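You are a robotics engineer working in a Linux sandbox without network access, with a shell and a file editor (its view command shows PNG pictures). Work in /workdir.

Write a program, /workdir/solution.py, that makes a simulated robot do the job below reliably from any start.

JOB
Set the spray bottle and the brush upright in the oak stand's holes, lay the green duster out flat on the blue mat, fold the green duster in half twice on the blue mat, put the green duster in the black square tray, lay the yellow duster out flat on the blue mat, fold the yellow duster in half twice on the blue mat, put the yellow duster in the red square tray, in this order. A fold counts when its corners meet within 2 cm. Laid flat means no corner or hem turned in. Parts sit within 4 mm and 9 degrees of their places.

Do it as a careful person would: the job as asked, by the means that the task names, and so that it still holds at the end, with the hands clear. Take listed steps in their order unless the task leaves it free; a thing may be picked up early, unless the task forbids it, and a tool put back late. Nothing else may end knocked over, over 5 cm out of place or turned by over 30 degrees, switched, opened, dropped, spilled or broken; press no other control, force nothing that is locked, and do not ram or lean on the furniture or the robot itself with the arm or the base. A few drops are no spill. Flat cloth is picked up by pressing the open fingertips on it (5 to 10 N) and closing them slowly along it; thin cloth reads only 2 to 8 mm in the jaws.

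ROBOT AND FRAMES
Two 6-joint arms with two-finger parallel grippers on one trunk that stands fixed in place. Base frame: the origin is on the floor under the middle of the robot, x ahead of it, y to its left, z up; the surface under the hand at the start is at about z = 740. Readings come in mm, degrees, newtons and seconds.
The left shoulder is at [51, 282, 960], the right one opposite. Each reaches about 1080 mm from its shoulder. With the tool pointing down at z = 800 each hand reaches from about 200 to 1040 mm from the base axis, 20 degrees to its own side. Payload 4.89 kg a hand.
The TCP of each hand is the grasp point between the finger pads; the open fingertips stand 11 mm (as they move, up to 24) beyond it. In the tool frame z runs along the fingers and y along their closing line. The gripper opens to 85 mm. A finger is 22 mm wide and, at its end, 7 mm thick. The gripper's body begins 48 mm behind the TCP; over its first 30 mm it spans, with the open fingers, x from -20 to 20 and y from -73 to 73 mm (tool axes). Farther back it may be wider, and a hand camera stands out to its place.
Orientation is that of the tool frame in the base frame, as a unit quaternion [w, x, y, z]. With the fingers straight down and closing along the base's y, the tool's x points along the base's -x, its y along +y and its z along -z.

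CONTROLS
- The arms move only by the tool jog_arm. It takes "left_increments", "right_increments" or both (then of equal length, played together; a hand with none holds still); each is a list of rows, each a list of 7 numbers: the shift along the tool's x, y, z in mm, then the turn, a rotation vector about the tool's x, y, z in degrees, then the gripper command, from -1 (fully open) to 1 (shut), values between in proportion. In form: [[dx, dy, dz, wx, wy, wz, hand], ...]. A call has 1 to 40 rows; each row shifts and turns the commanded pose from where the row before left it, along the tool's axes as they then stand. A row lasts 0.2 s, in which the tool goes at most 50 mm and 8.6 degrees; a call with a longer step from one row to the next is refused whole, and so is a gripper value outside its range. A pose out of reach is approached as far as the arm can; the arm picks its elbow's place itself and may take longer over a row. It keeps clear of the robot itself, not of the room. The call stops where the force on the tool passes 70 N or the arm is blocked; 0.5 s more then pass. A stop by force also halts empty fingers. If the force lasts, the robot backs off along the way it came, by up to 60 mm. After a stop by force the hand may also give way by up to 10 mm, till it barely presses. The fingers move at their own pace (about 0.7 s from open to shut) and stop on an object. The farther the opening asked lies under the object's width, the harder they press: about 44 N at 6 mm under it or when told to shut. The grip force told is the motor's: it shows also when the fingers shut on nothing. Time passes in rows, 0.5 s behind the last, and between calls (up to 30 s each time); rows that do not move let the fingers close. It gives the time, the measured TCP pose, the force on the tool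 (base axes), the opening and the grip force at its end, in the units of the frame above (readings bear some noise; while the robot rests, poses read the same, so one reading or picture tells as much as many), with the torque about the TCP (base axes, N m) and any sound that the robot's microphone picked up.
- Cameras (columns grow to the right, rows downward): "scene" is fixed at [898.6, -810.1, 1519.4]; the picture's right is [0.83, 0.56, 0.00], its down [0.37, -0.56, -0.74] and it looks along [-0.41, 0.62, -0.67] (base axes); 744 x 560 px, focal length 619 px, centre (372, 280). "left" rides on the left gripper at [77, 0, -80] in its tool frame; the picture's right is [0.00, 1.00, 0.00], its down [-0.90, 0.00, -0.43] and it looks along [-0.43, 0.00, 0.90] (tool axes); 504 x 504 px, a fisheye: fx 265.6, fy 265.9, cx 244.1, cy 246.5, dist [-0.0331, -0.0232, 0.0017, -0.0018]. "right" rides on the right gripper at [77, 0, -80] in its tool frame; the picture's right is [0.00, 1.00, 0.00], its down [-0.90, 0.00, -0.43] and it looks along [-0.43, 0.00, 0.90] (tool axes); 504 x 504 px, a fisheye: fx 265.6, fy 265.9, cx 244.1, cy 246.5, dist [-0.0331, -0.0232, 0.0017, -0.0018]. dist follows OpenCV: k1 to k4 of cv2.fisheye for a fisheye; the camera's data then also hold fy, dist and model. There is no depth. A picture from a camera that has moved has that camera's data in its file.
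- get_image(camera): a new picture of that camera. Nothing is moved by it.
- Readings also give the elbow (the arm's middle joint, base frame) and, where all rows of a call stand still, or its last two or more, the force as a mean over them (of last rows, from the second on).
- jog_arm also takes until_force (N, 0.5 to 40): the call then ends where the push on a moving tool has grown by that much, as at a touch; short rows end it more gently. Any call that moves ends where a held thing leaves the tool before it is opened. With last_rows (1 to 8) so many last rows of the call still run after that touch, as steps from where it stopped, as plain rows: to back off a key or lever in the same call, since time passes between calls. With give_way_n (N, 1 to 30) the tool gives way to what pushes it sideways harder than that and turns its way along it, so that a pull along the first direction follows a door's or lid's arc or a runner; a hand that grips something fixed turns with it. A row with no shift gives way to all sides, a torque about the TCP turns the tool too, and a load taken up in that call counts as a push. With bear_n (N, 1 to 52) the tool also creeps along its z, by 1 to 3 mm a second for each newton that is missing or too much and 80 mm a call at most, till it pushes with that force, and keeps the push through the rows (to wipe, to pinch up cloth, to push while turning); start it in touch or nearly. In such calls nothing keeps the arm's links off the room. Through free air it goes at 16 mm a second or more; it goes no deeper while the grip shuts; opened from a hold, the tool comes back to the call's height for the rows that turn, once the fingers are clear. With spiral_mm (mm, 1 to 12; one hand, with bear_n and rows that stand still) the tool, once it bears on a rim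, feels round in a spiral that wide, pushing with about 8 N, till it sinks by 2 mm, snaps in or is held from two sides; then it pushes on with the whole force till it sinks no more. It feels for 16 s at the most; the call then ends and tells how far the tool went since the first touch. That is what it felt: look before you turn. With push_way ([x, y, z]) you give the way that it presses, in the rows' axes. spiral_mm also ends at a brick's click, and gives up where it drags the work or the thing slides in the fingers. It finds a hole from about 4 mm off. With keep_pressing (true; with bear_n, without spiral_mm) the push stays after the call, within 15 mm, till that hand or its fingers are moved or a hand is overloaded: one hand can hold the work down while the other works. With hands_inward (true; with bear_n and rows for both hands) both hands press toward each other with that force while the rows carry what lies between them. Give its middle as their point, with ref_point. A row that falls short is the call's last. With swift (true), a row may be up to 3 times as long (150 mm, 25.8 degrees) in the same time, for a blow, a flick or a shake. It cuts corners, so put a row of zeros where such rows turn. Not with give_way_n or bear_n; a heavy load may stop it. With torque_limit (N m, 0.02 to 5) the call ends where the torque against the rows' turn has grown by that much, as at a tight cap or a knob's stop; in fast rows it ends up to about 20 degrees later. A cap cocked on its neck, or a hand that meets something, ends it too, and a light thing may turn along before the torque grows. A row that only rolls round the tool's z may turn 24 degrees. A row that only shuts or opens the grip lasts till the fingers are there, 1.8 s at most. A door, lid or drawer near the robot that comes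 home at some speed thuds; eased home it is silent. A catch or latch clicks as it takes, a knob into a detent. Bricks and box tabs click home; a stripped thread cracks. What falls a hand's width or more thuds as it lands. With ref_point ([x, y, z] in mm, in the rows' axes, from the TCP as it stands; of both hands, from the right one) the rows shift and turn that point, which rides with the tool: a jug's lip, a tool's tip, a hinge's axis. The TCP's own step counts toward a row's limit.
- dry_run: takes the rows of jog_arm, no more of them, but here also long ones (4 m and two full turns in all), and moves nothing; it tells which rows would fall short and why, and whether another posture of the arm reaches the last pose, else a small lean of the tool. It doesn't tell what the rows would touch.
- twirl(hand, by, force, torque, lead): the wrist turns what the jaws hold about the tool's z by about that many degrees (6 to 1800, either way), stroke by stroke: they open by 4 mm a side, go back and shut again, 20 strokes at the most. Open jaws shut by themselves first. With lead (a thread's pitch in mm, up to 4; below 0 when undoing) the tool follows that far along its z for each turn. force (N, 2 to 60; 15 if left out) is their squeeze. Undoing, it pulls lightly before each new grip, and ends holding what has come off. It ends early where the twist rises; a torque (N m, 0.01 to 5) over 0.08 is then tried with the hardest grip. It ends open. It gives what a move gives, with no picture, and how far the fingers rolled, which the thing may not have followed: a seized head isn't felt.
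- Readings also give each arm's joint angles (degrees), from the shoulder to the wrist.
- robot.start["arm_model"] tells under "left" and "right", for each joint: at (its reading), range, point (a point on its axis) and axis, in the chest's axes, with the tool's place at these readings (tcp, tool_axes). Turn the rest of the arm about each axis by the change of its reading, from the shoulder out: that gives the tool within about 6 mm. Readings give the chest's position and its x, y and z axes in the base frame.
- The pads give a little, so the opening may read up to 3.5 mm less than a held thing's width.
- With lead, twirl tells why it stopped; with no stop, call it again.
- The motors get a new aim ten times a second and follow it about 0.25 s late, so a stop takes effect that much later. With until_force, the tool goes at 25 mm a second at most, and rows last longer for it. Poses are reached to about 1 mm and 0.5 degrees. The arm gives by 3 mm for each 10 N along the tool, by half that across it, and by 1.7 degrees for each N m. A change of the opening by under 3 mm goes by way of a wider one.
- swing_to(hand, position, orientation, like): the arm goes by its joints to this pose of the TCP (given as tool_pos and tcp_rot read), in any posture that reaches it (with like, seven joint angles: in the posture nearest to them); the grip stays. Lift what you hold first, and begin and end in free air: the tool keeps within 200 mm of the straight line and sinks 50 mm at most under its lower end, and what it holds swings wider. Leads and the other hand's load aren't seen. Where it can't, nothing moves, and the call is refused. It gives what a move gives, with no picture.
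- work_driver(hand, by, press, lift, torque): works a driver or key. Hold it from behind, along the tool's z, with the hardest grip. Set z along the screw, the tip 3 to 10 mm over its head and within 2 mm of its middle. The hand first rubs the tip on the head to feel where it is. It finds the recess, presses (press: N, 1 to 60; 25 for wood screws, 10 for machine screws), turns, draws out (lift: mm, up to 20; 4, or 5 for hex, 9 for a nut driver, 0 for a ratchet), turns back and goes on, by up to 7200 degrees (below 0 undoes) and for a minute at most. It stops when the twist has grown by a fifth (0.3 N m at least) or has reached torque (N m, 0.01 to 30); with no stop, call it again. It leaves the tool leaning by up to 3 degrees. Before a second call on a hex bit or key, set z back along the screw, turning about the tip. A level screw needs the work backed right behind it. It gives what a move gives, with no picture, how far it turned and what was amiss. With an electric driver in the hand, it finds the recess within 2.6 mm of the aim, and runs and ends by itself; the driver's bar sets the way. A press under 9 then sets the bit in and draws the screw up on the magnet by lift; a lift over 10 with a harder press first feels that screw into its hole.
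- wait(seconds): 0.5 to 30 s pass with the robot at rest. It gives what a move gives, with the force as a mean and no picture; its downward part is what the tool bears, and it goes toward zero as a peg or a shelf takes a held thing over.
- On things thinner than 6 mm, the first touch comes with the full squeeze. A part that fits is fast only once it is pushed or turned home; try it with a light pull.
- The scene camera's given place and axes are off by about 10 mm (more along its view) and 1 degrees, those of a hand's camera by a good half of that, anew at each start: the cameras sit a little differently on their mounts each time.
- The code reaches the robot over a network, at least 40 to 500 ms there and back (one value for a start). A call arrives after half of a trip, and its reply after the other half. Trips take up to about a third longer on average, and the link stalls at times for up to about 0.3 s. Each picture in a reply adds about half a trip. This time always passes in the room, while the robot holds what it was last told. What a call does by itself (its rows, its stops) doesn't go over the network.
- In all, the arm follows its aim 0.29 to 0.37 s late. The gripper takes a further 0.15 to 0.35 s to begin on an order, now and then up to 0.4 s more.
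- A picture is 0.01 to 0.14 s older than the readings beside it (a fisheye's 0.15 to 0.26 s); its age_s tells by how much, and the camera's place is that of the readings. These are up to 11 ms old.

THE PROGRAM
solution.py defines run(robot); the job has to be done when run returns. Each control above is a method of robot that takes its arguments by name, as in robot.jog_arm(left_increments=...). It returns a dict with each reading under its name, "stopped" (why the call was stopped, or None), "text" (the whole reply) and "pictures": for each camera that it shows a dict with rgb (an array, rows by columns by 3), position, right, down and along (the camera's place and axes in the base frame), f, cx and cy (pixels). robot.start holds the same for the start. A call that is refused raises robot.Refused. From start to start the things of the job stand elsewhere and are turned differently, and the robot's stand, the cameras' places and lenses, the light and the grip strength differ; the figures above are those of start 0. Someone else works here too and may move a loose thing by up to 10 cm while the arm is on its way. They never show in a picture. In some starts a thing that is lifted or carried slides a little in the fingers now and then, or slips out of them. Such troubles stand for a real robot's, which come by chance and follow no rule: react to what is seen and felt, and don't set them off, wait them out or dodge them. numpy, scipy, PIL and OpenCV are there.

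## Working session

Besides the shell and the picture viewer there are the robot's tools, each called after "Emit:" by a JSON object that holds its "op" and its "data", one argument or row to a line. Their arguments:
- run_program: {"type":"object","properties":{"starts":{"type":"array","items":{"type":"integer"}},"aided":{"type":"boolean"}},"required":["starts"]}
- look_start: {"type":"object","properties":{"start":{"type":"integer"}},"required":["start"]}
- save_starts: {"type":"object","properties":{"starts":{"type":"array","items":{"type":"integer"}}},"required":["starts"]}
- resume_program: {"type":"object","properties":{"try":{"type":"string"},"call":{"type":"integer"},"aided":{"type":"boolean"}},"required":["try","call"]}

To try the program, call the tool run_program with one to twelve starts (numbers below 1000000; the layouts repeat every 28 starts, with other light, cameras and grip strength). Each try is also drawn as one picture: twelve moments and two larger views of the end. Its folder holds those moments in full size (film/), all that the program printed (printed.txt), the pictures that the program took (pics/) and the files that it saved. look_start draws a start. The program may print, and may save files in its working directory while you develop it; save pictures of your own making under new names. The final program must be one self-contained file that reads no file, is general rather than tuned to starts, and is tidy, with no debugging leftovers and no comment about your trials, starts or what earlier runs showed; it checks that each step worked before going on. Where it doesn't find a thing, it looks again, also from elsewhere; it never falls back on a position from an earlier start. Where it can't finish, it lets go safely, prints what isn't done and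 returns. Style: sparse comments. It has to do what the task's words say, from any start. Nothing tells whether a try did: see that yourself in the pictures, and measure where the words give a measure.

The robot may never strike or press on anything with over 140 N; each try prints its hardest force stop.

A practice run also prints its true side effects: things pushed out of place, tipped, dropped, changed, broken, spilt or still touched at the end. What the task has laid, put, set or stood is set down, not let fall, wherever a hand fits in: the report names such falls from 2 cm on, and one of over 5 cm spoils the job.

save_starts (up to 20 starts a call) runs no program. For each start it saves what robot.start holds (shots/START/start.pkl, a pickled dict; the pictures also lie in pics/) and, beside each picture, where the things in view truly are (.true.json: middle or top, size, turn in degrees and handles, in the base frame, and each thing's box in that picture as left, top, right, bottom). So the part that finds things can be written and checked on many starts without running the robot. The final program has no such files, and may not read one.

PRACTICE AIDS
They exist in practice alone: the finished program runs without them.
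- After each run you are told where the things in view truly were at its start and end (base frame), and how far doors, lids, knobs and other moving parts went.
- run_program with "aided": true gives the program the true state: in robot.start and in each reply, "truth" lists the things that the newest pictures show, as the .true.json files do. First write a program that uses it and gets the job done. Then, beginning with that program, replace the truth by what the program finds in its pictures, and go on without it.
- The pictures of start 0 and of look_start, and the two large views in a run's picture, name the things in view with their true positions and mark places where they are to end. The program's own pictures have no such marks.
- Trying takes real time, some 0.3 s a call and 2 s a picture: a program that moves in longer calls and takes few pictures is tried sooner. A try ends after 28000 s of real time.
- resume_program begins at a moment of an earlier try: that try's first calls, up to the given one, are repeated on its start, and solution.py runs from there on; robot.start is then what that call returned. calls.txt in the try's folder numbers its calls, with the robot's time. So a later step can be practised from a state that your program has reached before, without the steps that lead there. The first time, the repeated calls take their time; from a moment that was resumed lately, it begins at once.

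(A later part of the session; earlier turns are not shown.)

```bash
cd /workdir/dev; cat p2_vision.py p3_motion.py
```

```text
# ------------------------------------------------------------------ vision

COLOURS = {  # hue from, hue to, least saturation, least value
    "blue": (203, 232, 0.30, 0.25), "green": (105, 168, 0.22, 0.08), "yellow": (36.5, 62, 0.42, 0.12),
    "red": (345, 372, 0.42, 0.15), "oak": (18, 38, 0.27, 0.15), "teal": (172, 203, 0.27, 0.20),
}


class View:
    """One hand-camera picture with its pose, corrected for the camera's seat on its mount."""

    def __init__(self, pic, mount, tint=None):
        self.pic = pic
        self.place(mount)
        rgb = cv2.GaussianBlur(pic["rgb"].astype(np.float32), (0, 0), 0.7)
        rows, cols = np.indices(rgb.shape[:2])
        self.clear = (np.hypot(cols - pic["cx"], rows - pic["cy"]) < 250)
        if tint is None:
            low = rgb.min(2)
            tint = np.median(rgb[low >= np.percentile(low, 92)], 0)
        self.tint = tint / tint.mean()
        rgb /= self.tint
        self.rgb = (rgb / np.percentile(rgb.min(2), 96)).astype(np.float32)

    def place(self, mount):
        axes = np.column_stack([self.pic[k] for k in ("right", "down", "along")])
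        self.pos = np.asarray(self.pic["position"], float) + axes @ mount[:3]
        self.axes = axes @ turn(mount[3:])

    def hide(self, p, R, width):
        """Marks the gripper's own image as unseen."""
        hidden = np.zeros(self.clear.shape, np.uint8)
        for part in gripper_parts(width, 3)[:5]:
            hull = cv2.convexHull(np.int32(self.pixel(p + part @ R.T)))
            cv2.fillConvexPoly(hidden, hull, 1)
        self.clear &= hidden == 0

    def bend(self, a):
        k = self.pic["dist"]
        return a * (1 + a**2 * (k[0] + a**2 * (k[1] + a**2 * (k[2] + a**2 * k[3]))))

    def pixel(self, points):
        c = (np.asarray(points, float) - self.pos) @ self.axes
        r = np.hypot(c[..., 0], c[..., 1]) + 1e-9
        k = self.bend(np.minimum(np.arctan2(r, c[..., 2]), 1.4)) / r
        p = self.pic
        return np.stack([p["cx"] + p["f"] * k * c[..., 0], p["cy"] + p["fy"] * k * c[..., 1]], -1)

    def rays(self, uv):
        """Directions in the camera's own axes."""
        p, uv = self.pic, np.asarray(uv, float)
        x, y = (uv[..., 0] - p["cx"]) / p["f"], (uv[..., 1] - p["cy"]) / p["fy"]
        r = np.hypot(x, y) + 1e-9
        angles = np.linspace(0, 1.4, 400)
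        a = np.interp(r, self.bend(angles), angles)
        return np.stack([np.sin(a) * x / r, np.sin(a) * y / r, np.cos(a)], -1)

    def hit(self, rays, z):
        d = rays @ self.axes.T
        return self.pos[:2] + d[..., :2] * ((z - self.pos[2]) / np.minimum(d[..., 2], -1e-3))[..., None]

    def sample(self, points, image=None):
        uv = self.pixel(points).astype(np.float32)
        flat = uv.reshape(-1, uv.shape[-2], 2)
        out = cv2.remap(self.rgb if image is None else image, flat[..., 0], flat[..., 1], cv2.INTER_LINEAR)
        return out.reshape(uv.shape[:-1] + out.shape[2:])


def hsv(rgb):
    return np.moveaxis(cv2.cvtColor(np.ascontiguousarray(rgb, np.float32), cv2.COLOR_RGB2HSV), -1, 0)


def coloured(rgb, name):
    h, s, v = hsv(rgb)
    if name == "black":
        return (v > 0.02) & (v < 0.55) & ((s < 0.25) | (v < 0.2))
    if name == "brown":
        return (h > 5) & (h < 42) & (s > 0.13) & (s < 0.36) & (v > 0.15) & (v < 0.62)
    if name == "dull":
        return (rgb[..., 0] > rgb[..., 2] - 0.01) & (s < 0.36) & (v > 0.15) & (v < 0.58)
    h0, h1, s0, v0 = COLOURS[name]
    return ((h - h0) % 360 < h1 - h0) & (s > s0) & (v > v0)


def disc(r):
    return cv2.getStructuringElement(cv2.MORPH_ELLIPSE, (2 * int(r) + 1,) * 2)


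def tidy(mask, gaps=1, specks=1):
    m = cv2.morphologyEx(mask.astype(np.uint8), cv2.MORPH_CLOSE, disc(gaps))
    return cv2.morphologyEx(m, cv2.MORPH_OPEN, disc(specks))


def outlines(mask):
    """Outer contours as (column, row) arrays, the largest first."""
    found = cv2.findContours(mask.astype(np.uint8), cv2.RETR_EXTERNAL, cv2.CHAIN_APPROX_NONE)[0]
    return [c[:, 0] for c in sorted(found, key=cv2.contourArea, reverse=True)]


def mat_rim(view):
    """Rays to the mat's edge, where it borders on the bare table."""
    rgb = cv2.resize(view.rgb, None, fx=2, fy=2, interpolation=cv2.INTER_LINEAR)
    _, s, v = hsv(rgb)
    blue = tidy(coloured(rgb, "blue"), 2, 4) > 0
    if blue.sum() < 20000:
        return np.zeros((0, 3))
    edge = tidy((cv2.dilate(blue.astype(np.uint8), disc(4)) > 0) & (s > 0.55 * np.median(s[blue])), 1, 1)
    other = (v < 0.45) | ((s > 0.3) & ~coloured(rgb, "blue"))
    other = cv2.dilate(tidy(other, 1, 2), disc(10))
    c = outlines(edge)[0][::4]
    c = c[(other[c[:, 1], c[:, 0]] == 0) & (c.min(1) > 8) & (c.max(1) < len(rgb) - 8)]
    uv = (c - 0.5) / 2
    return view.rays(uv[view.clear[uv[:, 1].astype(int), uv[:, 0].astype(int)]])


def calibrate(views):
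    """Fits both cameras' mounts and the mat's rectangle to the mat's edges in all views."""
    rims = [(h, v, mat_rim(v)) for h in HANDS for v in views[h]]
    rims = [r for r in rims if len(r[2]) > 60]
    if any(sum(h == g for g, _, _ in rims) < 2 for h in HANDS):
        return None
    (x, y), size, yaw = cv2.minAreaRect(np.float32(np.vstack([v.hit(r, MAT) for _, v, r in rims])))
    if abs(wrap(yaw, 180)) > 45:
        size = size[::-1]

    def misfit(q):
        u = toward(q[14])
        out = [q[:12] / np.tile([6, 6, 6, 0.7, 0.7, 0.7], 2)]
        for h, v, rays in rims:
            v.place(q[:6] if h == "left" else q[6:12])
            p = v.hit(rays, MAT)
            d = p - q[12:14]
            off = np.maximum(abs(d @ u) - q[15], abs(d @ perp(u)) - q[16])
            height = v.pos[2] - MAT
            out.append(off * 150 * height / (height**2 + ((p - v.pos[:2])**2).sum(1)))
        return np.concatenate(out)

    q = np.r_[np.zeros(12), x, y, wrap(yaw, 90), np.divide(size, 2) - 6]
    for scale in (3.0, 0.4):
        fit = least_squares(misfit, q, loss="soft_l1", f_scale=scale, max_nfev=25)
        q = fit.x
    misfit(q)
    if np.median(abs(fit.fun)) > 0.5:
        return None
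    return {"left": q[:6], "right": q[6:12]}, q[12:14], q[15:17], np.median(abs(fit.fun))


class Chart:
    """A view redrawn as a plan of one level: columns run along x, rows along y."""

    def __init__(self, view, centre, reach, z, step=1.0):
        self.step, self.origin = step, np.asarray(centre[:2], float) - reach
        marks = np.arange(0, 2 * reach + step, step)
        self.xy = self.origin + np.stack(np.meshgrid(marks, marks), -1)
        points = np.dstack([self.xy, np.full(self.xy.shape[:2], z)])
        self.seen = view.sample(points, view.clear.astype(np.float32)) > 0.99
        self.rgb = view.sample(points) * self.seen[..., None]

    def place(self, cells):
        return self.origin + np.asarray(cells) * self.step

    def mask(self, name):
        return coloured(self.rgb, name)

    def shapes(self, mask):
        return [self.place(c) for c in outlines(mask)]


def table_front(view, mat_edge):
    """Where the bright table ends in front of the mat, or nan."""
    chart = Chart(view, mat_edge, 120, TABLE)
    shade = np.where(chart.seen, chart.rgb.min(2), np.nan)[40:-40, :116]
    rises = np.nan_to_num(shade[:, 3:] - shade[:, :-3]).mean(0)
    return chart.origin[0] + np.argmax(rises) + 1.5 if rises.max() > 0.08 else np.nan


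def box_distance(p, a, b):
    return np.maximum(abs(p[..., 0]) - a, abs(p[..., 1]) - b)


def stand_distance(p):
    d = box_distance(p, 55, 30)
    for item in ITEMS.values():
        d = np.maximum(d, item["bore"] - np.hypot(p[..., 0] - item["hole"], p[..., 1]))
    return d


def local(points, centre, yaw):
    u = toward(yaw)
    return (points - centre) @ np.column_stack([u, perp(u)])


def match(chart, mask, shape, reach, period):
    """Centre, yaw and score of a flat shape, given by its signed distance, in a mask."""
    k = int(round(2.5 / chart.step))
    small = cv2.blur(np.float32(mask) - 0.5 * chart.seen, (k, k))[::k, ::k] * 2
    n = int(reach / (k * chart.step))
    marks = np.arange(-n, n + 1) * k * chart.step
    grid = np.stack(np.meshgrid(marks, marks), -1)
    small = np.pad(small, n).astype(np.float32)
    best = (-1e9,)
    for yaw in np.arange(0, period, 5.0):
        d = shape(local(grid, 0, yaw))
        pattern = np.float32(np.clip(-d / 2, -1, 1) * (d < 12))
        _, score, _, cell = cv2.minMaxLoc(cv2.matchTemplate(small, pattern, cv2.TM_CCORR) / abs(pattern).sum())
        best = max(best, (score, yaw, cell))
    score, yaw, cell = best
    q = np.r_[chart.place(np.multiply(cell, k)), yaw, 0]
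    if score > 0.3:
        cells = np.vstack(cv2.findContours(np.uint8(mask), cv2.RETR_LIST, cv2.CHAIN_APPROX_NONE)[0])[:, 0]
        inside = cv2.erode(np.uint8(chart.seen), disc(2), borderValue=0)[cells[:, 1], cells[:, 0]] > 0
        edge = chart.place(cells[inside])
        for near in (5.0, 2.5):
            edge = edge[abs(shape(local(edge, q[:2], q[2]))) < near]
            if len(edge) < 40:
                return q[:2], q[2], 0.0
            q = least_squares(lambda q: shape(local(edge, q[:2], q[2])) - q[3], q, loss="cauchy", f_scale=near / 5).x
    return q[:2], q[2], score


def find_stand(view, near, reach):
    chart = Chart(view, near, reach, STAND_TOP, 0.5 if reach < 200 else 1.25)
    oak = tidy(chart.mask("oak"), 1, 2) > 0
    if oak.sum() * chart.step**2 < 1200:
        return None
    warmth = chart.rgb[..., 0] - chart.rgb[..., 2]
    face = tidy(oak & (warmth > 0.68 * np.percentile(warmth[oak], 70)), 1, 1)
    centre, yaw, score = match(chart, face, stand_distance, 76, 360)
    return (centre, yaw) if score > 0.45 else None


def find_tray(view, colour, near, reach, front, behind=None):
    chart = Chart(view, near, reach, TRAY_RIM, 1.25)
    chart.rgb[chart.xy[..., 0] < front] = 1
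    if behind:
        chart.seen &= cv2.dilate(tidy(chart.mask(behind), 2, 2), disc(3)) == 0
    mask = (tidy(chart.mask(colour), 3, 3) > 0) & chart.seen
    centre, yaw, score = match(chart, mask, lambda p: box_distance(p, 85, 85), 135, 90)
    return (centre, wrap(yaw, 90)) if score > (0.4 if behind else 0.78) else None


def find_tops(view, item, near, reach, z):
    """Places of an upright item's round top, supposed at height z, the likeliest first."""
    r = item["crown"]
    chart = Chart(view, near, reach, z, 0.4 if reach < 100 else 1.0)
    mask = tidy(chart.mask(item["colour"]), 1, 0.55 * r / chart.step)
    if item["colour"] == "brown":
        mask |= cv2.dilate(mask, disc(3 / chart.step)) & chart.mask("dull")
    found = []
    for rim in chart.shapes(mask):
        size = cv2.contourArea(np.float32(rim)) / (np.pi * r * r)
        if not 0.55 < size < 3.2:
            continue
        away = rim.mean(0) - view.pos[:2]
        slant = np.linalg.norm(away) / (view.pos[2] - z)
        away = unit(away)
        c = rim.mean(0) + away * (((rim - rim.mean(0)) @ away).max() - r)
        arc = rim[(rim - c) @ away > (-0.1 * r if slant > 0.1 else -3 * r)]
        fit = least_squares(lambda q: np.r_[np.linalg.norm(arc - q[:2], axis=1) - q[2], 3 * (q[2] - r)],
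                            np.r_[c, r], loss="soft_l1", f_scale=0.5)
        flaw = np.mean(abs(fit.fun)) + abs(fit.x[2] - r) / 2
        if flaw < 1.6:
            found.append((flaw, fit.x[:2]))
    return [c for _, c in sorted(found, key=lambda f: f[0])]


class Sheet:
    """A duster's outline; its corners run near right, far right, far left, near left."""

    def __init__(self, rim, whole):
        self.rim, self.whole = rim, whole
        m = cv2.moments(np.float32(rim))
        self.area, self.centre = m["m00"], np.array([m["m10"], m["m01"]]) / m["m00"]
        middle, size, yaw = cv2.minAreaRect(np.float32(rim))
        self.middle = np.array(middle)
        self.size = np.array(size if abs(wrap(yaw, 180)) <= 45 else size[::-1])
        self.yaw = wrap(yaw, 90)
        flat = local(rim, self.middle, self.yaw)
        diagonals = np.array([[-1, -1], [1, -1], [1, 1], [-1, 1]])
        scores = flat @ diagonals.T
        self.corners = np.array([rim[s > s.max() - 0.8].mean(0) for s in scores.T])
        self.near = [rim[s > s.max() - 1.5].mean(0) for s in (flat @ [-2.5, -1], flat @ [-2.5, 1])]
        self.sides = np.linalg.norm(np.roll(self.corners, -1, 0) - self.corners, axis=1)
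        a, b, c, d = self.corners
        self.shear = (b + c - a - d) @ unit(d - a + c - b) / 2
        quad = np.float32(self.corners)
        self.dent = max(cv2.pointPolygonTest(quad, tuple(map(float, p)), True) for p in rim[::4])
        self.blunt = max(np.ptp(flat[s > s.max() - 11] @ unit(perp(d))) for s, d in zip(scores.T, diagonals))

    def hem(self, near, inward):
        """Where a finger coming that way meets the outline near a point."""
        d = self.rim - near
        met = (d @ inward)[(abs(d @ perp(inward)) < 10) & (abs(d @ inward) < 45)]
        return near + inward * (np.median(met) if len(met) else 0), inward

    def inward(self, p):
        return unit(self.rim[np.linalg.norm(self.rim - p, axis=1) < 40].mean(0) - p)

    def polygon(self):
        """The corners of the outline's hull, anticlockwise."""
        return cv2.approxPolyDP(cv2.convexHull(np.float32(self.rim)), 7, True)[:, 0].astype(float)

    def has_left(self, view, colour, p, z):
        """Tells whether a close view shows the outline round a point somewhere else."""
        chart = Chart(view, p, 50, z)
        known = cv2.fillPoly(np.zeros(chart.seen.shape, np.uint8), [np.int32(self.rim - chart.origin)], 1)
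        return cv2.erode(np.uint8((known != tidy(chart.mask(colour), 2, 2)) & chart.seen), disc(8)).sum() > 60


def find_sheet(view, colour, near, reach, z):
    chart = Chart(view, near, reach, z)
    mask = tidy(chart.mask(colour), 2, 2)
    found = outlines(mask)
    if not found or cv2.contourArea(found[0]) < 4000:
        return None
    seen = cv2.erode(np.uint8(chart.seen), disc(2), borderValue=0)
    return Sheet(chart.place(found[0]), bool(seen[found[0][:, 1], found[0][:, 0]].all()))


# ------------------------------------------------------------------ motion

class Blocked(Exception):
    pass


def way(p=None, R=None, width=None, rows=1):
    """A waypoint; None keeps what the hand has."""
    return p, R, width, rows


def within(hand, p, R, limit=STRETCH):
    """The nearest place toward the shoulder that the arm reaches."""
    p = np.array(p, float)
    while posture(hand, p, R)[0] > limit:
        p -= 2 * unit(p - 242 * R[:, 2] - [60, 420 * SIDE[hand], 960]) * [1, 1, 0.3]
    return p


class Arms:
    """Keeps each hand's commanded pose and turns waypoints into rows."""

    def __init__(self, robot):
        self.robot, self.state = robot, dict(robot.start)
        self.aim = {h: (*self.pose(h), 85.0) for h in HANDS}
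        self.mount = {h: np.zeros(6) for h in HANDS}
        self.tint = {h: None for h in HANDS}

    def pose(self, hand):
        w, x, y, z = self.state[hand + "_tcp_rot"]
        return np.array(self.state[hand + "_tool_pos"], float), Rotation.from_quat([x, y, z, w]).as_matrix()

    def width(self, hand):
        return self.state[hand + "_grip_width"]

    def move(self, plans, step=48.0, **options):
        """Plays equally long lists of waypoints together; tells whether the call was stopped."""
        rows = {h: [] for h in plans}
        for ways in zip(*plans.values()):
            legs, n = {}, 1
            for h, (p, R, w, least) in zip(plans, ways):
                p0, R0, w0 = self.aim[h]
                R, w = R0 if R is None else R, w0 if w is None else w
                p = p0 if p is None else within(h, p, R, STRETCH + 12)
                self.aim[h] = p, R, w
                legs[h] = (p - p0, R0, rotvec(R0.T @ R), w0, w)
                n = max(n, least, int(np.ceil(max(dist(p, p0) / step, np.linalg.norm(legs[h][2]) / 8.4))))
            for h, (shift, R0, spin, w0, w) in legs.items():
                for i in range(n):
                    grip = np.clip(1 - 2 * (w0 + (w - w0) * (i + 1) / n) / 85, -1, 1)
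                    rows[h].append(np.r_[shift @ R0 @ turn(spin * i / n) / n, spin / n, grip].tolist())
        stopped = None
        for first in range(0, len(rows[h]), 40):
            reply = self.robot.jog_arm(**{h + "_increments": r[first:first + 40] for h, r in rows.items()}, **options)
            self.state.update(reply)
            stopped = reply["stopped"]
            if stopped:
                break
        for h in plans:
            (p, R), (p0, R0, w) = self.pose(h), self.aim[h]
            if not stopped and not options and dist(p, p0) > 30:
                stopped = f"the {h} hand fell short"
            strayed = np.linalg.norm(rotvec(R.T @ R0)) > (2 if options else 0.7)
            self.aim[h] = (p if stopped or options else p + np.clip(p0 - p, -2, 2), R if strayed else R0, w)
        if stopped and not options:
            raise Blocked(stopped)
        return stopped

    def go(self, hand, p=None, R=None, width=None, rows=1, **options):
        return self.move({hand: [way(p, R, width, rows)]}, **options)

    def settle(self, goals):
        """Trims the hands' level positions to a fraction of a millimetre."""
        for _ in range(4):
            misses = {h: at(p[:2] - self.pose(h)[0][:2], 0) for h, p in goals.items()}
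            plans = {h: [way(self.aim[h][0] + m), way()] for h, m in misses.items() if np.linalg.norm(m) > 0.45}
            if not plans:
                break
            self.move(plans)

    def look(self, hand):
        reply = self.robot.get_image(camera=hand)
        self.state.update(reply)
        view = View(reply["pictures"][hand], self.mount[hand], self.tint[hand])
        view.hide(*self.pose(hand), min(self.width(hand), 85))
        return view

    def look_from(self, hand, lens, yaw=0.0, pitch=0.0, width=None):
        """Takes a picture with the lens at that place, or as near to it as the arm reaches."""
        R = lean(down(yaw), toward(yaw), pitch)
        self.move({hand: [way(within(hand, lens - R @ LENS, R), R, width), way(rows=2)]})
        return self.look(hand)

    def rise(self, hands, z):
        low = [h for h in hands if self.aim[h][0][2] < z - 5]
        if low:
            self.move({h: [way(at(self.aim[h][0], z))] for h in low})

    def park(self, *hands):
        away = [h for h in hands if dist(self.aim[h][0], PARK[h]) > 20]
        self.rise(away, 890)
        if away:
            self.move({h: [way(PARK[h], down(), 85)] for h in away})
```

```bash
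cd /workdir/dev; cat p4_items.py p6_run.py dbg.py m_all.py m_x.py cl.sh o2.py
```

```text
# ------------------------------------------------------------ the work place

class Bench:
    """Where the mat, the trays and the stand are; the cameras' mounts are found together with the mat."""

    def __init__(self, arms):
        self.arms, self.stand, self.trays = arms, None, {}
        arms.park("right")
        for lens in ([600, 80, 1120], [720, -60, 1120], [720, 220, 1120], [500, 80, 1200]):
            first = arms.look_from("left", lens)
            rim = mat_rim(first)
            if len(rim) > 100:
                break
        else:
            raise Unfinished("the blue mat was not found")
        middle = np.array(cv2.minAreaRect(np.float32(first.hit(rim, MAT)))[0])
        views = {"left": [first], "right": []}
        for shift in (0, 30):
            for h in HANDS:
                s = SIDE[h]
                arms.park(*set(HANDS) - {h})
                for dx, dy, z, yaw, pitch in ((-120, 60, 1080, 0, 0), (-60, 60, 960, -90, 0), (-60, -30, 1020, 70, -15)):
                    views[h].append(arms.look_from(h, at(middle + [dx, (dy + shift) * s], z + shift), yaw * s, pitch))
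            fit = calibrate(views)
            if fit:
                break
        else:
            raise Unfinished("the cameras could not be calibrated on the mat")
        arms.mount, self.mat, self.half = fit[:3]
        arms.tint = {h: np.median([v.tint for v in views[h]], 0) for h in HANDS}
        fronts = [table_front(v, self.mat - [self.half[0], 0]) for h in HANDS for v in views[h]]
        log('FRONT', np.array(fronts), self.mat - self.half)  #D
        if np.isnan(fronts).all():
            raise Unfinished("the table's front edge was not found")
        self.front = float(np.nanmedian(fronts))

    def survey(self):
        """Views of the table to the right of the mat, from ever other places."""
        self.arms.park("left")
        self.arms.rise(["right"], 900)
        for dx, dy, z in ((-130, -430, 1130), (0, -480, 1100), (-150, -300, 1100), (-200, -560, 1080), (40, -280, 1060)):
            view = self.arms.look_from("right", at(self.mat + [dx, dy], z))
            for colour in TRAYS.values():
                self.trays[colour] = self.trays.get(colour) or find_tray(view, colour, self.mat + [0, -380], 400, self.front)
            yield view

    def off_trays(self, p):
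        """The distance from each known tray's rim, negative inside."""
        return {colour: box_distance(local(p[:2], *tray), 85, 85) for colour, tray in self.trays.items() if tray}


# ------------------------------------------------------- bottle and brush

def hole_place(stand, item):
    return stand[0] + toward(stand[1]) * item["hole"]


def room(p, R, width, posts, held=0.0):
    """The gripper's least distance from upright things, each given as place and top."""
    points = p + np.vstack(gripper_parts(width)) @ R.T
    gaps = [60.0]
    for xy, top in posts:
        gaps.append(np.maximum(np.linalg.norm(points[:, :2] - xy, axis=1) - 16, points[:, 2] - top).min())
        if held:
            gaps.append(max(dist(p[:2], xy) - 32, p[2] - held - top))
    return min(gaps)


def best_grasp(xy, z, hover, width, pitch, posts):
    """Worth and orientation of the best grasp with that pitch."""
    outward = heading(xy - [60, -420])
    best = (-1e9, down())
    for yaw in outward + np.arange(-100, 101, 10):
        R = lean(down(yaw), toward(yaw), pitch)
        over = max(posture("right", at(xy, h), R)[0] for h in (z, hover)) - STRETCH
        worth = min(room(at(xy, z), R, width, posts), 18) - abs(yaw - outward) / 25 - 2 * max(over, 0)
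        best = max(best, (worth, R), key=lambda b: b[0])
    return best


class Hold:
    """Watches a gripped item: how far it has slid down, by its stripes between the fingers."""

    def __init__(self, arms, item):
        self.arms, self.item = arms, item
        self.width, self.slide = arms.width("right"), 0.0
        self.first = self.stripes(arms.look("right"), np.zeros(1))[0]

    def stripes(self, view, slides):
        p = self.arms.pose("right")[0]
        front = unit(view.pos[:2] - p[:2])
        heights = np.arange(self.item["height"] - 55, self.item["height"], 0.5) - self.item["grip"]
        lines = [p + at(front * 12 + perp(front) * s, 0) + (heights - slides[:, None])[..., None] * UP for s in (-2, 0, 2)]
        shades = np.log(view.sample(np.array(lines)).mean(0) + 0.05).reshape(len(slides), -1)
        shades -= shades.mean(1, keepdims=True)
        return shades / (np.linalg.norm(shades, axis=1, keepdims=True) + 1e-9)

    def check(self):
        view, slides = self.arms.look("right"), np.arange(0.0, 55.0)
        likeness = self.stripes(view, slides) @ self.first
        if likeness.max() > 0.6:
            self.slide = slides[np.argmax(likeness)]
        log('HOLD', self.slide, round(float(likeness.max()), 2), self.arms.width("right"))  #D
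        return view

    def lost(self):
        return self.arms.width("right") < 8

    def firm(self):
        return self.slide < 12 and abs(self.arms.width("right") - self.width) < 3

    def foot(self):
        return self.arms.pose("right")[0][2] - self.item["grip"] - self.slide


def leg(a, b, step):
    """Poses from one pose to another, at most a step apart."""
    (p, R), (q, Q) = a, b
    n = max(1, int(np.ceil(dist(p, q) / step)))
    return [(p + (q - p) * t, R @ turn(rotvec(R.T @ Q) * t)) for t in np.arange(1, n + 1) / n]


class Seating:
    """Sets the bottle and the brush into the stand with the right hand."""

    def __init__(self, arms, bench):
        self.arms, self.bench = arms, bench
        self.stand, self.spots, self.done = None, {}, []

    def spot(self, view, name, near, reach):
        item = ITEMS[name]
        for c in find_tops(view, item, near, reach, TABLE + item["top"]):
            behind = view.pos[:2] + (c - view.pos[:2]) * (view.pos[2] - STAND_TOP) / (view.pos[2] - TABLE - item["top"])
            if name == "brush" and min(dist(behind, hole_place(self.stand, i)) for i in ITEMS.values()) < 14:
                continue
            if self.off_stand(c) > 0:
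                return c
        return None

    def off_stand(self, p):
        return box_distance(local(p[:2], *self.stand), 55, 30)

    def on_bare_table(self, p):
        return min([self.off_stand(p), *self.bench.off_trays(p).values()]) > 20

    def find(self, name):
        middle, names = self.bench.mat + [0, -400], [n for n in ITEMS if n not in self.done]
        self.stand, self.spots, self.bench.trays = None, {}, {}
        for view in self.bench.survey():
            self.stand = self.stand or find_stand(view, middle, 380)
            for n in names:
                if self.stand and self.spots.get(n) is None:
                    self.spots[n] = self.spot(view, n, middle, 380)
            if self.stand and all(self.spots[n] is not None for n in names):
                break
        if not self.stand or self.spots[name] is None:
            raise Unfinished(f"the {name if self.stand else 'oak stand'} was not found")

    def posts(self, name):
        spots = {**self.spots, **{n: hole_place(self.stand, ITEMS[n]) for n in self.done}}
        return [(xy, HOLE_FLOOR + ITEMS[n]["height"]) for n, xy in spots.items() if n != name and xy is not None]

    def plan(self, name):
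        item, posts = ITEMS[name], self.posts(name)
        z, best = TABLE + item["grip"], (-1e9,)
        for pitch in (0, 6, 12, 18, 24):
            pick = best_grasp(self.spots[name], z, TABLE + item["height"] + 36, 2 * item["body"] + 22, pitch, posts)
            put = best_grasp(hole_place(self.stand, item), z + 8, z + 48, 2 * item["body"] + 14, pitch, posts)
            best = max(best, (min(pick[0], put[0]) - pitch / 3, pick[1], pitch), key=lambda b: b[0])
        return best[1:]

    def pick(self, name):
        """Grasps the item; gives the pitch of the grasp."""
        arms, item = self.arms, ITEMS[name]
        opening, hover = 2 * item["body"] + 22, TABLE + item["height"] + 36
        view = arms.look_from("right", at(self.spots[name] - [20, 0], 985))
        for close in (False, True, True, True):
            seen = self.spot(view, name, self.spots[name], 130)
            if seen is None:
                return None
            moved, self.spots[name] = dist(seen, self.spots[name]), seen
            if close and moved < 4:
                break
            R, pitch = self.plan(name)
            arms.move({"right": [way(at(seen, max(hover, 880)), R, opening), way(at(seen, hover)), way(rows=2)]})
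            view = arms.look("right")
        else:
            return None
        goal = arms.aim["right"][0] * [1, 1, 0] + UP * (TABLE + item["grip"])
        if arms.go("right", goal, step=15, until_force=5):
            return None
        arms.settle({"right": (goal[:2] + seen) / 2})
        arms.move({"right": [way(width=2 * item["body"] - 2, rows=4), way(width=0), way(rows=1)]})
        return pitch if arms.width("right") > item["body"] else None

    def route(self, name, pitch):
        """Poses a short way apart: low over the table, so that nothing can fall far, then up beside the stand."""
        item, posts = ITEMS[name], self.posts(name)
        (p0, R0, _), hole = self.arms.aim["right"], hole_place(self.stand, item)
        low, hover, high = (z + item["grip"] for z in (TRAY_RIM + 5, STAND_TOP + 12, TABLE + 115))
        R = best_grasp(hole, HOLE_FLOOR + item["grip"], hover, 2 * item["body"] + 14, pitch, posts)[1]
        corner = np.min([p0[:2], hole, self.bench.mat - [190, 560]], 0)

        def cost(marks):
            total = 0
            for a, b in zip(marks, marks[1:]):
                poses = leg(a, b, 18)
                for p, Q in poses:
                    foot = p[2] - item["grip"]
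                    gap = min(room(p, Q, 32, posts, item["grip"]), max(self.off_stand(p) - 16, foot - STAND_TOP))
                    risk = 3 * max(12 - gap, 0) + 2 * max(posture("right", p, Q)[0] - STRETCH, 0) + max(0, *(corner - p[:2])) / 4
                    risk += (foot - TRAY_RIM) / 10 + 4 * (not self.on_bare_table(p))
                    total += (1 + risk) * dist(a[0], b[0]) / len(poses)
            return total

        ring = [hole + toward(a) * r for a in np.arange(0, 360, 30) + self.stand[1] for r in (60, 75, 95, 115)]
        ends = [[(at(s, low), R), (at(s, hover), R), (at(hole, hover), R)] for s in ring if 28 < self.off_stand(s) < 48]
        ends = sorted(ends, key=lambda e: cost(e) + dist(e[0][0], p0))[:4]
        vias = [xy + toward(a) * r for xy, _ in posts + [self.stand] for r in (65, 100) for a in range(0, 360, 30)]
        routes = [[(at(p0, high), R0), (at(hole, high), R), (at(hole, hover), R)]]
        for end in ends:
            routes.append([(at(p0, low), R0)] + end)
            routes += [[(at(p0, low), R0), (at(v, low), R0 @ turn(rotvec(R0.T @ R) / 2))] + end for v in vias]
        marks = min(([(p0, R0)] + r for r in routes), key=cost)
        return [pose for a, b in zip(marks, marks[1:]) for pose in leg(a, b, 60 if b[0][2] == low else 35)]

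    def set_down(self, hold):
        self.arms.go("right", self.arms.aim["right"][0] - UP * (hold.foot() - TABLE + 8), step=5, until_force=4)

    def carry(self, hold, poses):
        """Goes pose by pose, as much higher as the item has slid; a poorly held item is set down."""
        for p, R in poses:
            try:
                self.arms.move({"right": [way(p + UP * hold.slide, R, rows=3), way(rows=1)]}, step=25)
            except Blocked as e:
                log('BLOCKED', e)  #D
                self.arms.go("right", rows=3)
            slide, view = hold.slide, hold.check()
            if hold.lost():
                return None
            if not hold.firm() and self.on_bare_table(self.arms.pose("right")[0]):
                return self.set_down(hold)
            if hold.slide > slide + 3:
                self.arms.go("right", self.arms.aim["right"][0] + UP * (hold.slide - slide), rows=3)
                view = hold.check()
        return view

    def insert(self, name, pitch):
        arms, item = self.arms, ITEMS[name]
        hold, poses = Hold(arms, item), self.route(name, pitch)
        back = poses[::-1]
        for _ in range(4):
            view = self.carry(hold, poses)
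            if view is None:
                return
            self.stand = find_stand(view, self.stand[0], 170) or self.stand
            hole, (p, R) = hole_place(self.stand, item), poses[-1]
            if dist(hole, p[:2]) > 8:
                R = best_grasp(hole, HOLE_FLOOR + item["grip"], p[2], 2 * item["body"] + 14, pitch, self.posts(name))[1]
                poses = leg(poses[-1], (at(hole, p[2]), R), 35)
                continue
            arms.settle({"right": hole})
            arms.go("right", arms.aim["right"][0] - UP * (hold.foot() - HOLE_FLOOR + 12), step=5, until_force=5)
            hold.check()
            if hold.foot() > HOLE_FLOOR + 8:
                arms.go("right", rows=4, bear_n=10, spiral_mm=6, push_way=(-UP @ R).tolist())
                hold.check()
            if hold.lost() or hold.foot() < STAND_TOP - 10:
                return
            poses = [(at(hole, p[2]), R)]
        free = next(i for i, (p, _) in enumerate(back) if self.on_bare_table(p) or i == len(back) - 1)
        if self.carry(hold, back[:free + 1]):
            self.set_down(hold)

    def seated(self, name):
        """Looks from beside the stand whether the top is where a seated item's would be."""
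        item = ITEMS[name]
        side = toward(180 + wrap(self.stand[1] - 90, 180))
        for shift in (side * 70, -side * 55):
            view = self.arms.look_from("right", at(hole_place(self.stand, item) + shift, 990))
            self.stand = find_stand(view, self.stand[0], 170) or self.stand
            hole = hole_place(self.stand, item)
            if any(dist(c, hole) < 5.5 for c in find_tops(view, item, hole, 50, HOLE_FLOOR + item["top"])):
                return True
        return False

    def seat(self, name):
        arms = self.arms
        for _ in range(6):
            self.find(name)
            pitch = self.pick(name)
            if pitch is not None:
                self.insert(name, pitch)
            arms.move({"right": [way(width=2 * ITEMS[name]["body"] + 14, rows=3), way(rows=2)]})
            arms.rise(["right"], 890)
            arms.go("right", width=85)
            if pitch is not None and self.seated(name):
                self.done.append(name)
                self.bench.stand = self.stand
                return
        raise Unfinished(f"the {name} did not go into its hole")


# ----------------------------------------------------------------- the job

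def withdraw(arms):
    """Sets down whatever a hand still holds, and takes both hands clear."""
    for hand in HANDS:
        try:
            if arms.aim[hand][2] + 1.5 < arms.width(hand):
                arms.go(hand, at(arms.aim[hand][0], TABLE + 26), step=5, until_force=4)
                arms.go(hand, width=min(arms.width(hand) + 20, 85), rows=4)
            arms.park(hand)
        except (Blocked, arms.robot.Refused) as trouble:
            print(f"The {hand} hand could not be taken clear: {trouble}")


def run(robot):
    robot = Spy(robot); setup(robot)  #D
    arms = Arms(robot)
    to_do = [f"set the {name} in the stand" for name in ITEMS]
    to_do += [f"lay out and fold the {colour} duster and put it in the {tray} tray" for colour, tray in TRAYS.items()]
    try:
        bench = Bench(arms)
        seating = Seating(arms, bench)
        for name in ITEMS:
            if P.get('skip'): break  #D
            seating.seat(name)
            to_do.pop(0)
        for colour in TRAYS:
            if P.get('items'): break  #D
            Duster(arms, bench, colour).finish()
            to_do.pop(0)
    except (Unfinished, Blocked, robot.Refused) as trouble:
        log('FAIL', trouble)  #D
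        print(f"Stopped: {trouble}. Not done: {'; '.join(to_do)}.")
    withdraw(arms)

# ---- development hooks
import pickle, json, sys
np.set_printoptions(precision=1, suppress=True, linewidth=200)
LOG = []; TRUTH = {}
def log(*a):
    LOG.append(' '.join(str(x) for x in a)); open('log.txt', 'a').write(LOG[-1] + '\n')
class Spy:
    def __init__(s, r): s.r = r; s.start = r.start; s.Refused = r.Refused; s.n = 0; s.note(r.start)
    def note(s, r):
        tr = r.get('truth')
        if tr:
            for t in (tr['things'] if isinstance(tr, dict) else tr): TRUTH[t['name']] = t
    def where(s):
        f = sys._getframe(2); o = []
        while f and len(o) < 4 and f.f_code.co_name != 'run':
            if f.f_code.co_name not in ('move', 'moved', 'go', 'look', 'looked', '<genexpr>'): o.append(f'{f.f_code.co_name}:{f.f_lineno}')
            f = f.f_back
        return '<'.join(o)
    def jog_arm(s, **k):
        s.n += 1; r = s.r.jog_arm(**k); o = {a: b for a, b in k.items() if 'increments' not in a}
        log(f'#{s.n} t={r["t"]}', s.where(), o or '', *[f'| {h[0]} {r[h+"_tool_pos"]} F{r[h+"_ft_force"]} w{r[h+"_grip_width"]}' for h in HANDS if h + '_increments' in k], (r['stopped'] or '')[:90],
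            ' ~ ' + r['text'][:300].replace('\n', ' / ') if 'spiral_mm' in k else '', *['SOUND ' + l for l in r['text'].split('\n') if 'sound' in l.lower() or 'heard' in l.lower()])
        return r
    def wait(s, **k):
        s.n += 1; return s.r.wait(**k)
    def get_image(s, camera):
        s.n += 1; r = s.r.get_image(camera=camera); s.note(r); log(f"#{s.n} PIC", camera, s.where()); return r
_look = Arms.look
def looked(self, hand):
    v = _look(self, hand)
    pic = {k: x for k, x in v.pic.items() if k != 'rgb'}
    pickle.dump(dict(pic=pic, mount=self.mount[hand], tint=self.tint[hand], pose=self.pose(hand), w=self.width(hand), truth=dict(TRUTH), hand=hand, where=self.robot.where()), open(f'v{self.robot.n:03d}.pkl', 'wb'))
    return v
Arms.look = looked
def tr(n):
    t = TRUTH.get(n)
    return t and {k: t[k] for k in ('centre', 'top', 'yaw', 'tilt', 'foot_top_z', 'corners', 'top_z') if k in t}

_move = Arms.move
def moved(self, plans, step=48.0, **o):
    last = {}
    for h, ws in plans.items():
        p = self.aim[h][0]
        for w in ws: p = p if w[0] is None else np.asarray(w[0], float)
        last[h] = p
    r = _move(self, plans, step, **o)
    if not o: open('err.txt', 'a').write(''.join(f'{self.robot.n} {h[0]} {self.pose(h)[0] - last[h]} {rotvec(self.pose(h)[1] @ self.aim[h][1].T)}\n' for h in plans))
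    return r
Arms.move = moved

def note(tag, colour, s=None):
    t = TRUTH.get(colour + ' duster', {})
    log('NOTE', tag, colour, *([] if s is None else ['c', s.corners.round().astype(int).tolist(), 'sides', s.sides, 'size', s.size, 'area', int(s.area), 'dent %.1f blunt %.0f shear %.0f' % (s.dent, s.blunt, s.shear)]), t.get('top_z'))
def peek(arms, hand, xy, yaw, tag, z=755, back=105, high=95):
    """oblique close-up of xy, the camera looking along yaw"""
    lens = at(xy - toward(yaw) * back, z + high + 45)
    arms.rise([hand], 870)
    v = arms.look_from(hand, lens, yaw, 0, 85); log('PEEK', tag, arms.robot.n, xy, yaw)

KEYS = {0: [498, 258, 1070], 1: [687, 356, 1018], 2: [520, 210, 1025], 3: [602, 321, 1046], 4: [530, 182, 1063], 5: [543, 139, 1068], 6: [684, 311, 1006], 7: [608, 314, 1041], 8: [527, 190, 1035], 9: [531, 179, 1083], 10: [614, 211, 1086], 11: [610, 207, 1018], 12: [613, 237, 1084], 13: [536, 166, 1078], 14: [526, 193, 1077], 15: [588, 254, 1006], 16: [703, 371, 1052], 17: [550, 238, 1028], 18: [520, 210, 1075], 19: [596, 175, 993], 20: [572, 211, 1006], 21: [650, 272, 1075], 22: [574, 274, 1075], 23: [536, 163, 996], 24: [504, 246, 1064], 25: [625, 281, 1020], 26: [582, 212, 1088], 27: [654, 349, 1090]}
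def which(robot): return min(KEYS, key=lambda i: dist(KEYS[i], robot.start['left_tool_pos']))
def both(arms, tag):
    for h in HANDS: arms.look(h); log('SHOT', tag, h)

SHOTS = []
def shot(arms, hands, tag):
    if SHOTS:
        for h in hands: arms.look(h); log('SHOT', tag, h, arms.width(h))

def above(arms, xy, tag, yaw=0, obl=1):
    arms.rise(['right'], 870); arms.look_from('right', at(xy, 900), 0, 0, 85)
    log('TOP', tag, json.dumps([np.round(xy).tolist()]))
    if obl and P.get('oblique') == 1:
      for a in (35,):
        d = toward(yaw + a)
        arms.look_from('right', at(xy - d * 105, 868), yaw + a, 10, 85); log('OBL', tag, json.dumps([np.round(xy).tolist()]))

def setup(robot): P.update(oblique=2)

def setup(robot): P.update(oblique=1, skip=1)
for d in /workdir/runs/$1; do echo "== ${d##*_start}"; grep -hE "^(CREASE|NOTE|PINCH|HEM|MOVED|BLOCKED|FAIL)" $d/log.txt | sed -E 's/NOTE sheet (.).* area ([0-9]+)[0-9]{3} .*shear (\S*).*/\1\2s\3/; s/ c \[\[.*sides//; s/size.*area ([0-9]+)[0-9]{2}/A\1/; s/dent.*//; s/CREASE //; s/HEM (.)[a-z]* /h/; s/PINCH /p/; s/NOTE //; s/ (green|yellow)//; s/\.([] ])/\1/g; s/([0-9]{3})\.[0-9]/\1/g; s/  +/ /g; s/\[ /[/g; s/ \]/]/g; s/, /,/' | grep -vE "${2:-^h}" | tr '\n' '|' | sed -E 's/\|(stow [^|]*)\|/ \1\n/g'; done
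from sheets import *
import json
exec(open('obl.py').read().split('for d in')[0].split('import json')[1])
K=int(sys.argv[2]) if len(sys.argv)>2 else 8; S=160; ims=[]
for d in sorted(glob.glob('/workdir/runs/' + sys.argv[1]),key=lambda d:int(d.split('start')[1])):
    if not os.path.exists(d+'/log.txt'): continue
    row=[]; c1=None
    def add(im,t):
        im=Image.fromarray(im); D=ImageDraw.Draw(im)
        for i in range(0,S,25): D.line((i,S-4,i,S),fill='black'); D.line((0,i,4,i),fill='black')
        D.text((6,2),d.split('start')[1]+' '+t,fill=(255,0,255)); row.append(im)
    top=lambda v,c,z: boost(Chart(v,c,32,z,64/S).rgb[:S,:S]).transpose(1,0,2)[::-1,::-1].copy()
    for n,l in entries(d,'NOTE sheet|SHOT out2|TOP|OBL'):
        if l.startswith('NOTE'): c1=np.array(eval(re.search(r' c (\[\[.*?\]\])', l).group(1))); continue
        v=load(d,n)
        if l.startswith('SHOT'):
            h=v.meta['hand']; add(top(v,c1[3 if h=='left' else 0]+[10,-8*SIDE[h]],748),'f1 '+h); continue
        c=np.array(json.loads(l[l.index('[['):]))[0]
        if l[0]=='T': add(top(v,c+10,756),l[4:l.index('[[')])
        elif 'tray' in l:
            o=at(c+6,757); z=unit(o-v.pos); x=unit(np.cross(z,UP)); y=np.cross(z,x); m=np.linspace(-32,32,S)
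            add(boost(v.sample(o+m[None,:,None]*x+m[:,None,None]*y)),'')
    ims+=row+[Image.new('RGB',(S,S))]*(-len(row)%K)
tile(ims,K)
```

```bash
cd /workdir/dev; python3 o2.py '042*' 12; sh cl.sh '042*'; cat sheets.py; cat lay.py; cat tr2.py
```

```text
== 28
g48s-3|MOVED|g48s-3|p[4.9,6.2]|g64s-1|p[3.9,3.8]|e0.0t0 [-4 0] [12.7 1]|e6.9t3 [-3 0] [2.8 -4.2]|fold1 [124 268 120 246] A328 |p[8.3]|e0.0t0 [8] [-5.1]|fold2 [118 134 129 133] A167 |smoothed [120 133 128 132] A167 |pushed [122 134 126 123] A167 |p[10.6] stow [134 134 131 109] A172 
y45s-9|MOVED|y45s-9|p[4.0,4.5]|y53s16|p[4.1,4.5]|y65s2|p[4.9,6.8]|y65s-5|p[6.4,2.3]|BLOCKED stopped in row 3 (right hand): the held thing left the tool; the commanded pose is now the measured one|fold1 [249 245 246 253] A631 |y65s-5|p[3.7,4.2]|e0.0t0 [-7 -6] [3.5 5.4]|e4.5t0 [-6 -3] [3.5 1.4]|fold1 [125 268 127 255] A327 |p[5.9]|e0.0t0 [-4] [6.6]|e4.0t0 [-4] [2.6]|fold2 [123 136 129 130] A170 |smoothed [125 135 129 131] A171 |pushed [124 135 129 118] A166 |p[12.5] stow [124 136 130 123] A171 
== 33
g49s-2|MOVED|g49s-3|p[4.5,4.0]|g64s-1|p[2.9,3.6]|e0.0t0 [-4 1] [14 2.3]|e8.1t3 [-3 2] [6.3 -0.3]|e10.1t3 [-3 2] [4.5 -2.4]|fold1 [114 271 119 259] A329 |p[7.2]|e0.0t0 [-5] [-2.9]|fold2 [119 134 126 135] A167 |smoothed [120 134 125 137] A168 |pushed [119 133 123 127] A164 |p[10.8] stow [129 132 129 113] A167 
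y46s-9|MOVED|y45s-9|p[3.8,5.8]|y55s7|p[5.3,4.8]|y65s5|p[2.7,5.9]|y65s-5|p[3.8,3.4]|e0.0t0 [-2 -6] [-0.5 2.3]|fold1 [128 269 128 255] A329 |p[6.8]|e0.0t0 [-3] [1.8]|fold2 [124 138 128 131] A174 |smoothed [125 136 128 133] A175 |pushed [125 136 125 119] A168 |p[10.8] stow [125 135 131 124] A172 
== 43
g49s-3|p[4.1,5.7]|g66s-2|p[5.6,5.1]|e0.0t0 [-8 -4] [1.5 -0.4]|fold1 [121 264 128 259] A329 |p[8.2]|e0.0t0 [-3] [0.4]|fold2 [121 139 131 133] A173 |smoothed [123 139 131 133] A174 |pushed [120 138 128 122] A167 |p[12.6] stow [130 141 136 123] A181 
y45s-13|MOVED|y45s-13|p[6.4,7.8]|y56s10|p[5.5,7.3]|y66s4|p[5.5,6.0]|y66s-6|p[5.4,4.3]|e0.0t0 [-3 -6] [-0.5 -1.7]|fold1 [125 268 126 260] A329 |p[6.2]|e0.0t0 [-2] [2.6]|fold2 [124 138 130 130] A174 |smoothed [124 136 129 132] A174 |pushed [123 138 126 117] A165 |p[11.9]|pushed [135 137 133 112] A175 |y18s-11|p[8.0]|y24s-16|p[3.3]|y47s-54|p[5.4,5.8]|y66s-1|p[5.2,3.1]|e0.0t0 [-6 -5] [-0.5 -0.5]|fold1 [124 266 127 260] A340 |p[8.3]|e0.0t0 [-5] [-0.5]|fold2 [130 129 134 127] A173 |smoothed [130 128 134 128] A173 |pushed [128 129 132 122] A168 |p[10.8] stow [132 126 132 116] A166 
== 45
g49s-3|MOVED|g49s-3|p[7.3,4.0]|g65s-1|p[6.2,6.0]|e0.0t0 [-1 -3] [13.6 0.5]|e7.1t4 [-1 -2] [6.3 -3]|fold1 [116 270 126 259] A331 |p[7.3]|e0.0t0 [-7] [-0.3]|fold2 [125 132 123 127] A166 |smoothed [125 131 123 127] A167 |pushed [119 132 116 115] A156 |p[14.0] stow [127 132 127 119] A171 
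y45s-10|p[4.0]|y63s-2|p[6.2,3.5]|y65s-6|p[4.9,4.7]|e0.0t0 [-4 -5] [5.3 0.6]|e2.9t0 [-5 -5] [4.3 0.5]|fold1 [121 268 127 258] A331 |p[7.8]|e0.0t0 [-2] [-0.5]|fold2 [123 140 130 131] A175 |smoothed [125 139 130 130] A174 |pushed [121 139 130 126] A172 |p[12.5] stow [127 142 128 121] A170 
import sys, glob, pickle, os, re
from PIL import Image, ImageDraw
exec(open('/workdir/dev/p1_base.py').read() + open('/workdir/dev/p2_vision.py').read())
def load(d, n):
    m = pickle.load(open(f'{d}/v{n:03d}.pkl', 'rb'))
    fs = sorted(f for f in glob.glob(d + '/pics/*.png') if not os.path.basename(f).startswith('000'))
    ns = [int(l.split()[0][1:]) for l in open(d + '/log.txt') if ' PIC ' in l]
    rgb = np.array(Image.open(fs[ns.index(n)]).convert('RGB'))
    v = View(dict(m['pic'], rgb=rgb), m['mount'], m['tint']); v.hide(*m['pose'], min(m['w'], 85)); v.meta = m
    return v
def entries(d, pat):
    last = None
    for l in open(d + '/log.txt'):
        if ' PIC ' in l: last = int(l.split()[0][1:])
        if re.match(pat, l): yield last, l
def tile(ims, cols, out='m'):
    S = ims[0].size; M = Image.new('RGB', (S[0] * cols, S[1] * ((len(ims) + cols - 1) // cols)))
    for i, im in enumerate(ims): M.paste(im, (S[0] * (i % cols), S[1] * (i // cols)))
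    M.save(f'/workdir/v/{out}.png')
if __name__ == '__main__':
    # sheets.py runs pattern reach z cols [size]
    ims = []; reach, z, cols = map(int, sys.argv[3:6]); S = int(sys.argv[6]) if len(sys.argv) > 6 else 310
    for d in sorted(glob.glob('/workdir/runs/' + sys.argv[1])):
        for n, l in entries(d, sys.argv[2]):
            v = load(d, n)
            if l.startswith('PEEK'):
                xy = np.array([float(x) for x in re.findall(r'\[(.*?)\]', l)[0].split()]); u = v.pixel(at(xy, 755)).astype(int)
                im = Image.fromarray(np.uint8(np.clip(v.rgb * 330, 0, 255))).crop((u[0] - reach, u[1] - reach, u[0] + reach, u[1] + reach)).resize((S, S), Image.LANCZOS)
            else:
                c = np.array(eval(re.search(r' c (\[\[.*?\]\])', l).group(1))).mean(0)
                ch = Chart(v, c, reach, z, 2 * reach / S); im = Image.fromarray(np.uint8(np.clip(ch.rgb * 300, 0, 255))[:S, :S].transpose(1, 0, 2)[::-1, ::-1].copy())
            ImageDraw.Draw(im).text((3, 3), f'{d.split("_")[-1]} #{n} ' + ' '.join(l.split()[1:3]), fill=(255, 0, 255)); ims.append(im)
    tile(ims, cols)
from sheets import *
import json
exec(open('obl.py').read().split('for d in')[0].split('import json')[1])
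S=215; ims=[]
for d in sorted(glob.glob('/workdir/runs/'+sys.argv[1])):
    for n,l in entries(d,'LAY|OBL|TOP . tray'):
        v=load(d,n)
        if l[0]=='L':
            p,R=v.meta['pose']; o=p+R[:,2]*20+R[:,0]*35; r=60
        else: o=at(np.array(json.loads(l[l.index('[['):]))[0]+12,755); r=45
        z=unit(o-v.pos); x=unit(np.cross(z,UP if l[0]!='T' else [1,0,0])); y=np.cross(z,x); m=np.linspace(-r,r,S)
        im=Image.fromarray(boost(v.sample(o+m[None,:,None]*x+m[:,None,None]*y))); ImageDraw.Draw(im).text((4,2),d[-2:],fill=(255,0,255)); ims.append(im)
tile(ims,int(sys.argv[2]))
from sheets import *
import json
exec(open('obl.py').read().split('for d in')[0].split('import json')[1])
S=300; ims=[]
for a in sys.argv[1:]:
    r,s,col=a.split(':'); d=f'/workdir/runs/{r}_start{s}'
    for n,l in entries(d,'NOTE (pushed|stow) '+col+'|TOP '+col+' tray'):
        v=load(d,n)
        if l[0]=='N': c=np.array(eval(re.search(r' c (\[\[.*?\]\])', l).group(1))).mean(0)
        im=Image.fromarray(boost(Chart(v,c,90,756,180/S).rgb[:S,:S]).transpose(1,0,2)[::-1,::-1].copy()); ImageDraw.Draw(im).text((4,2),a+' '+l[:12],fill=(255,0,255)); ims.append(im)
tile(ims,6)
```

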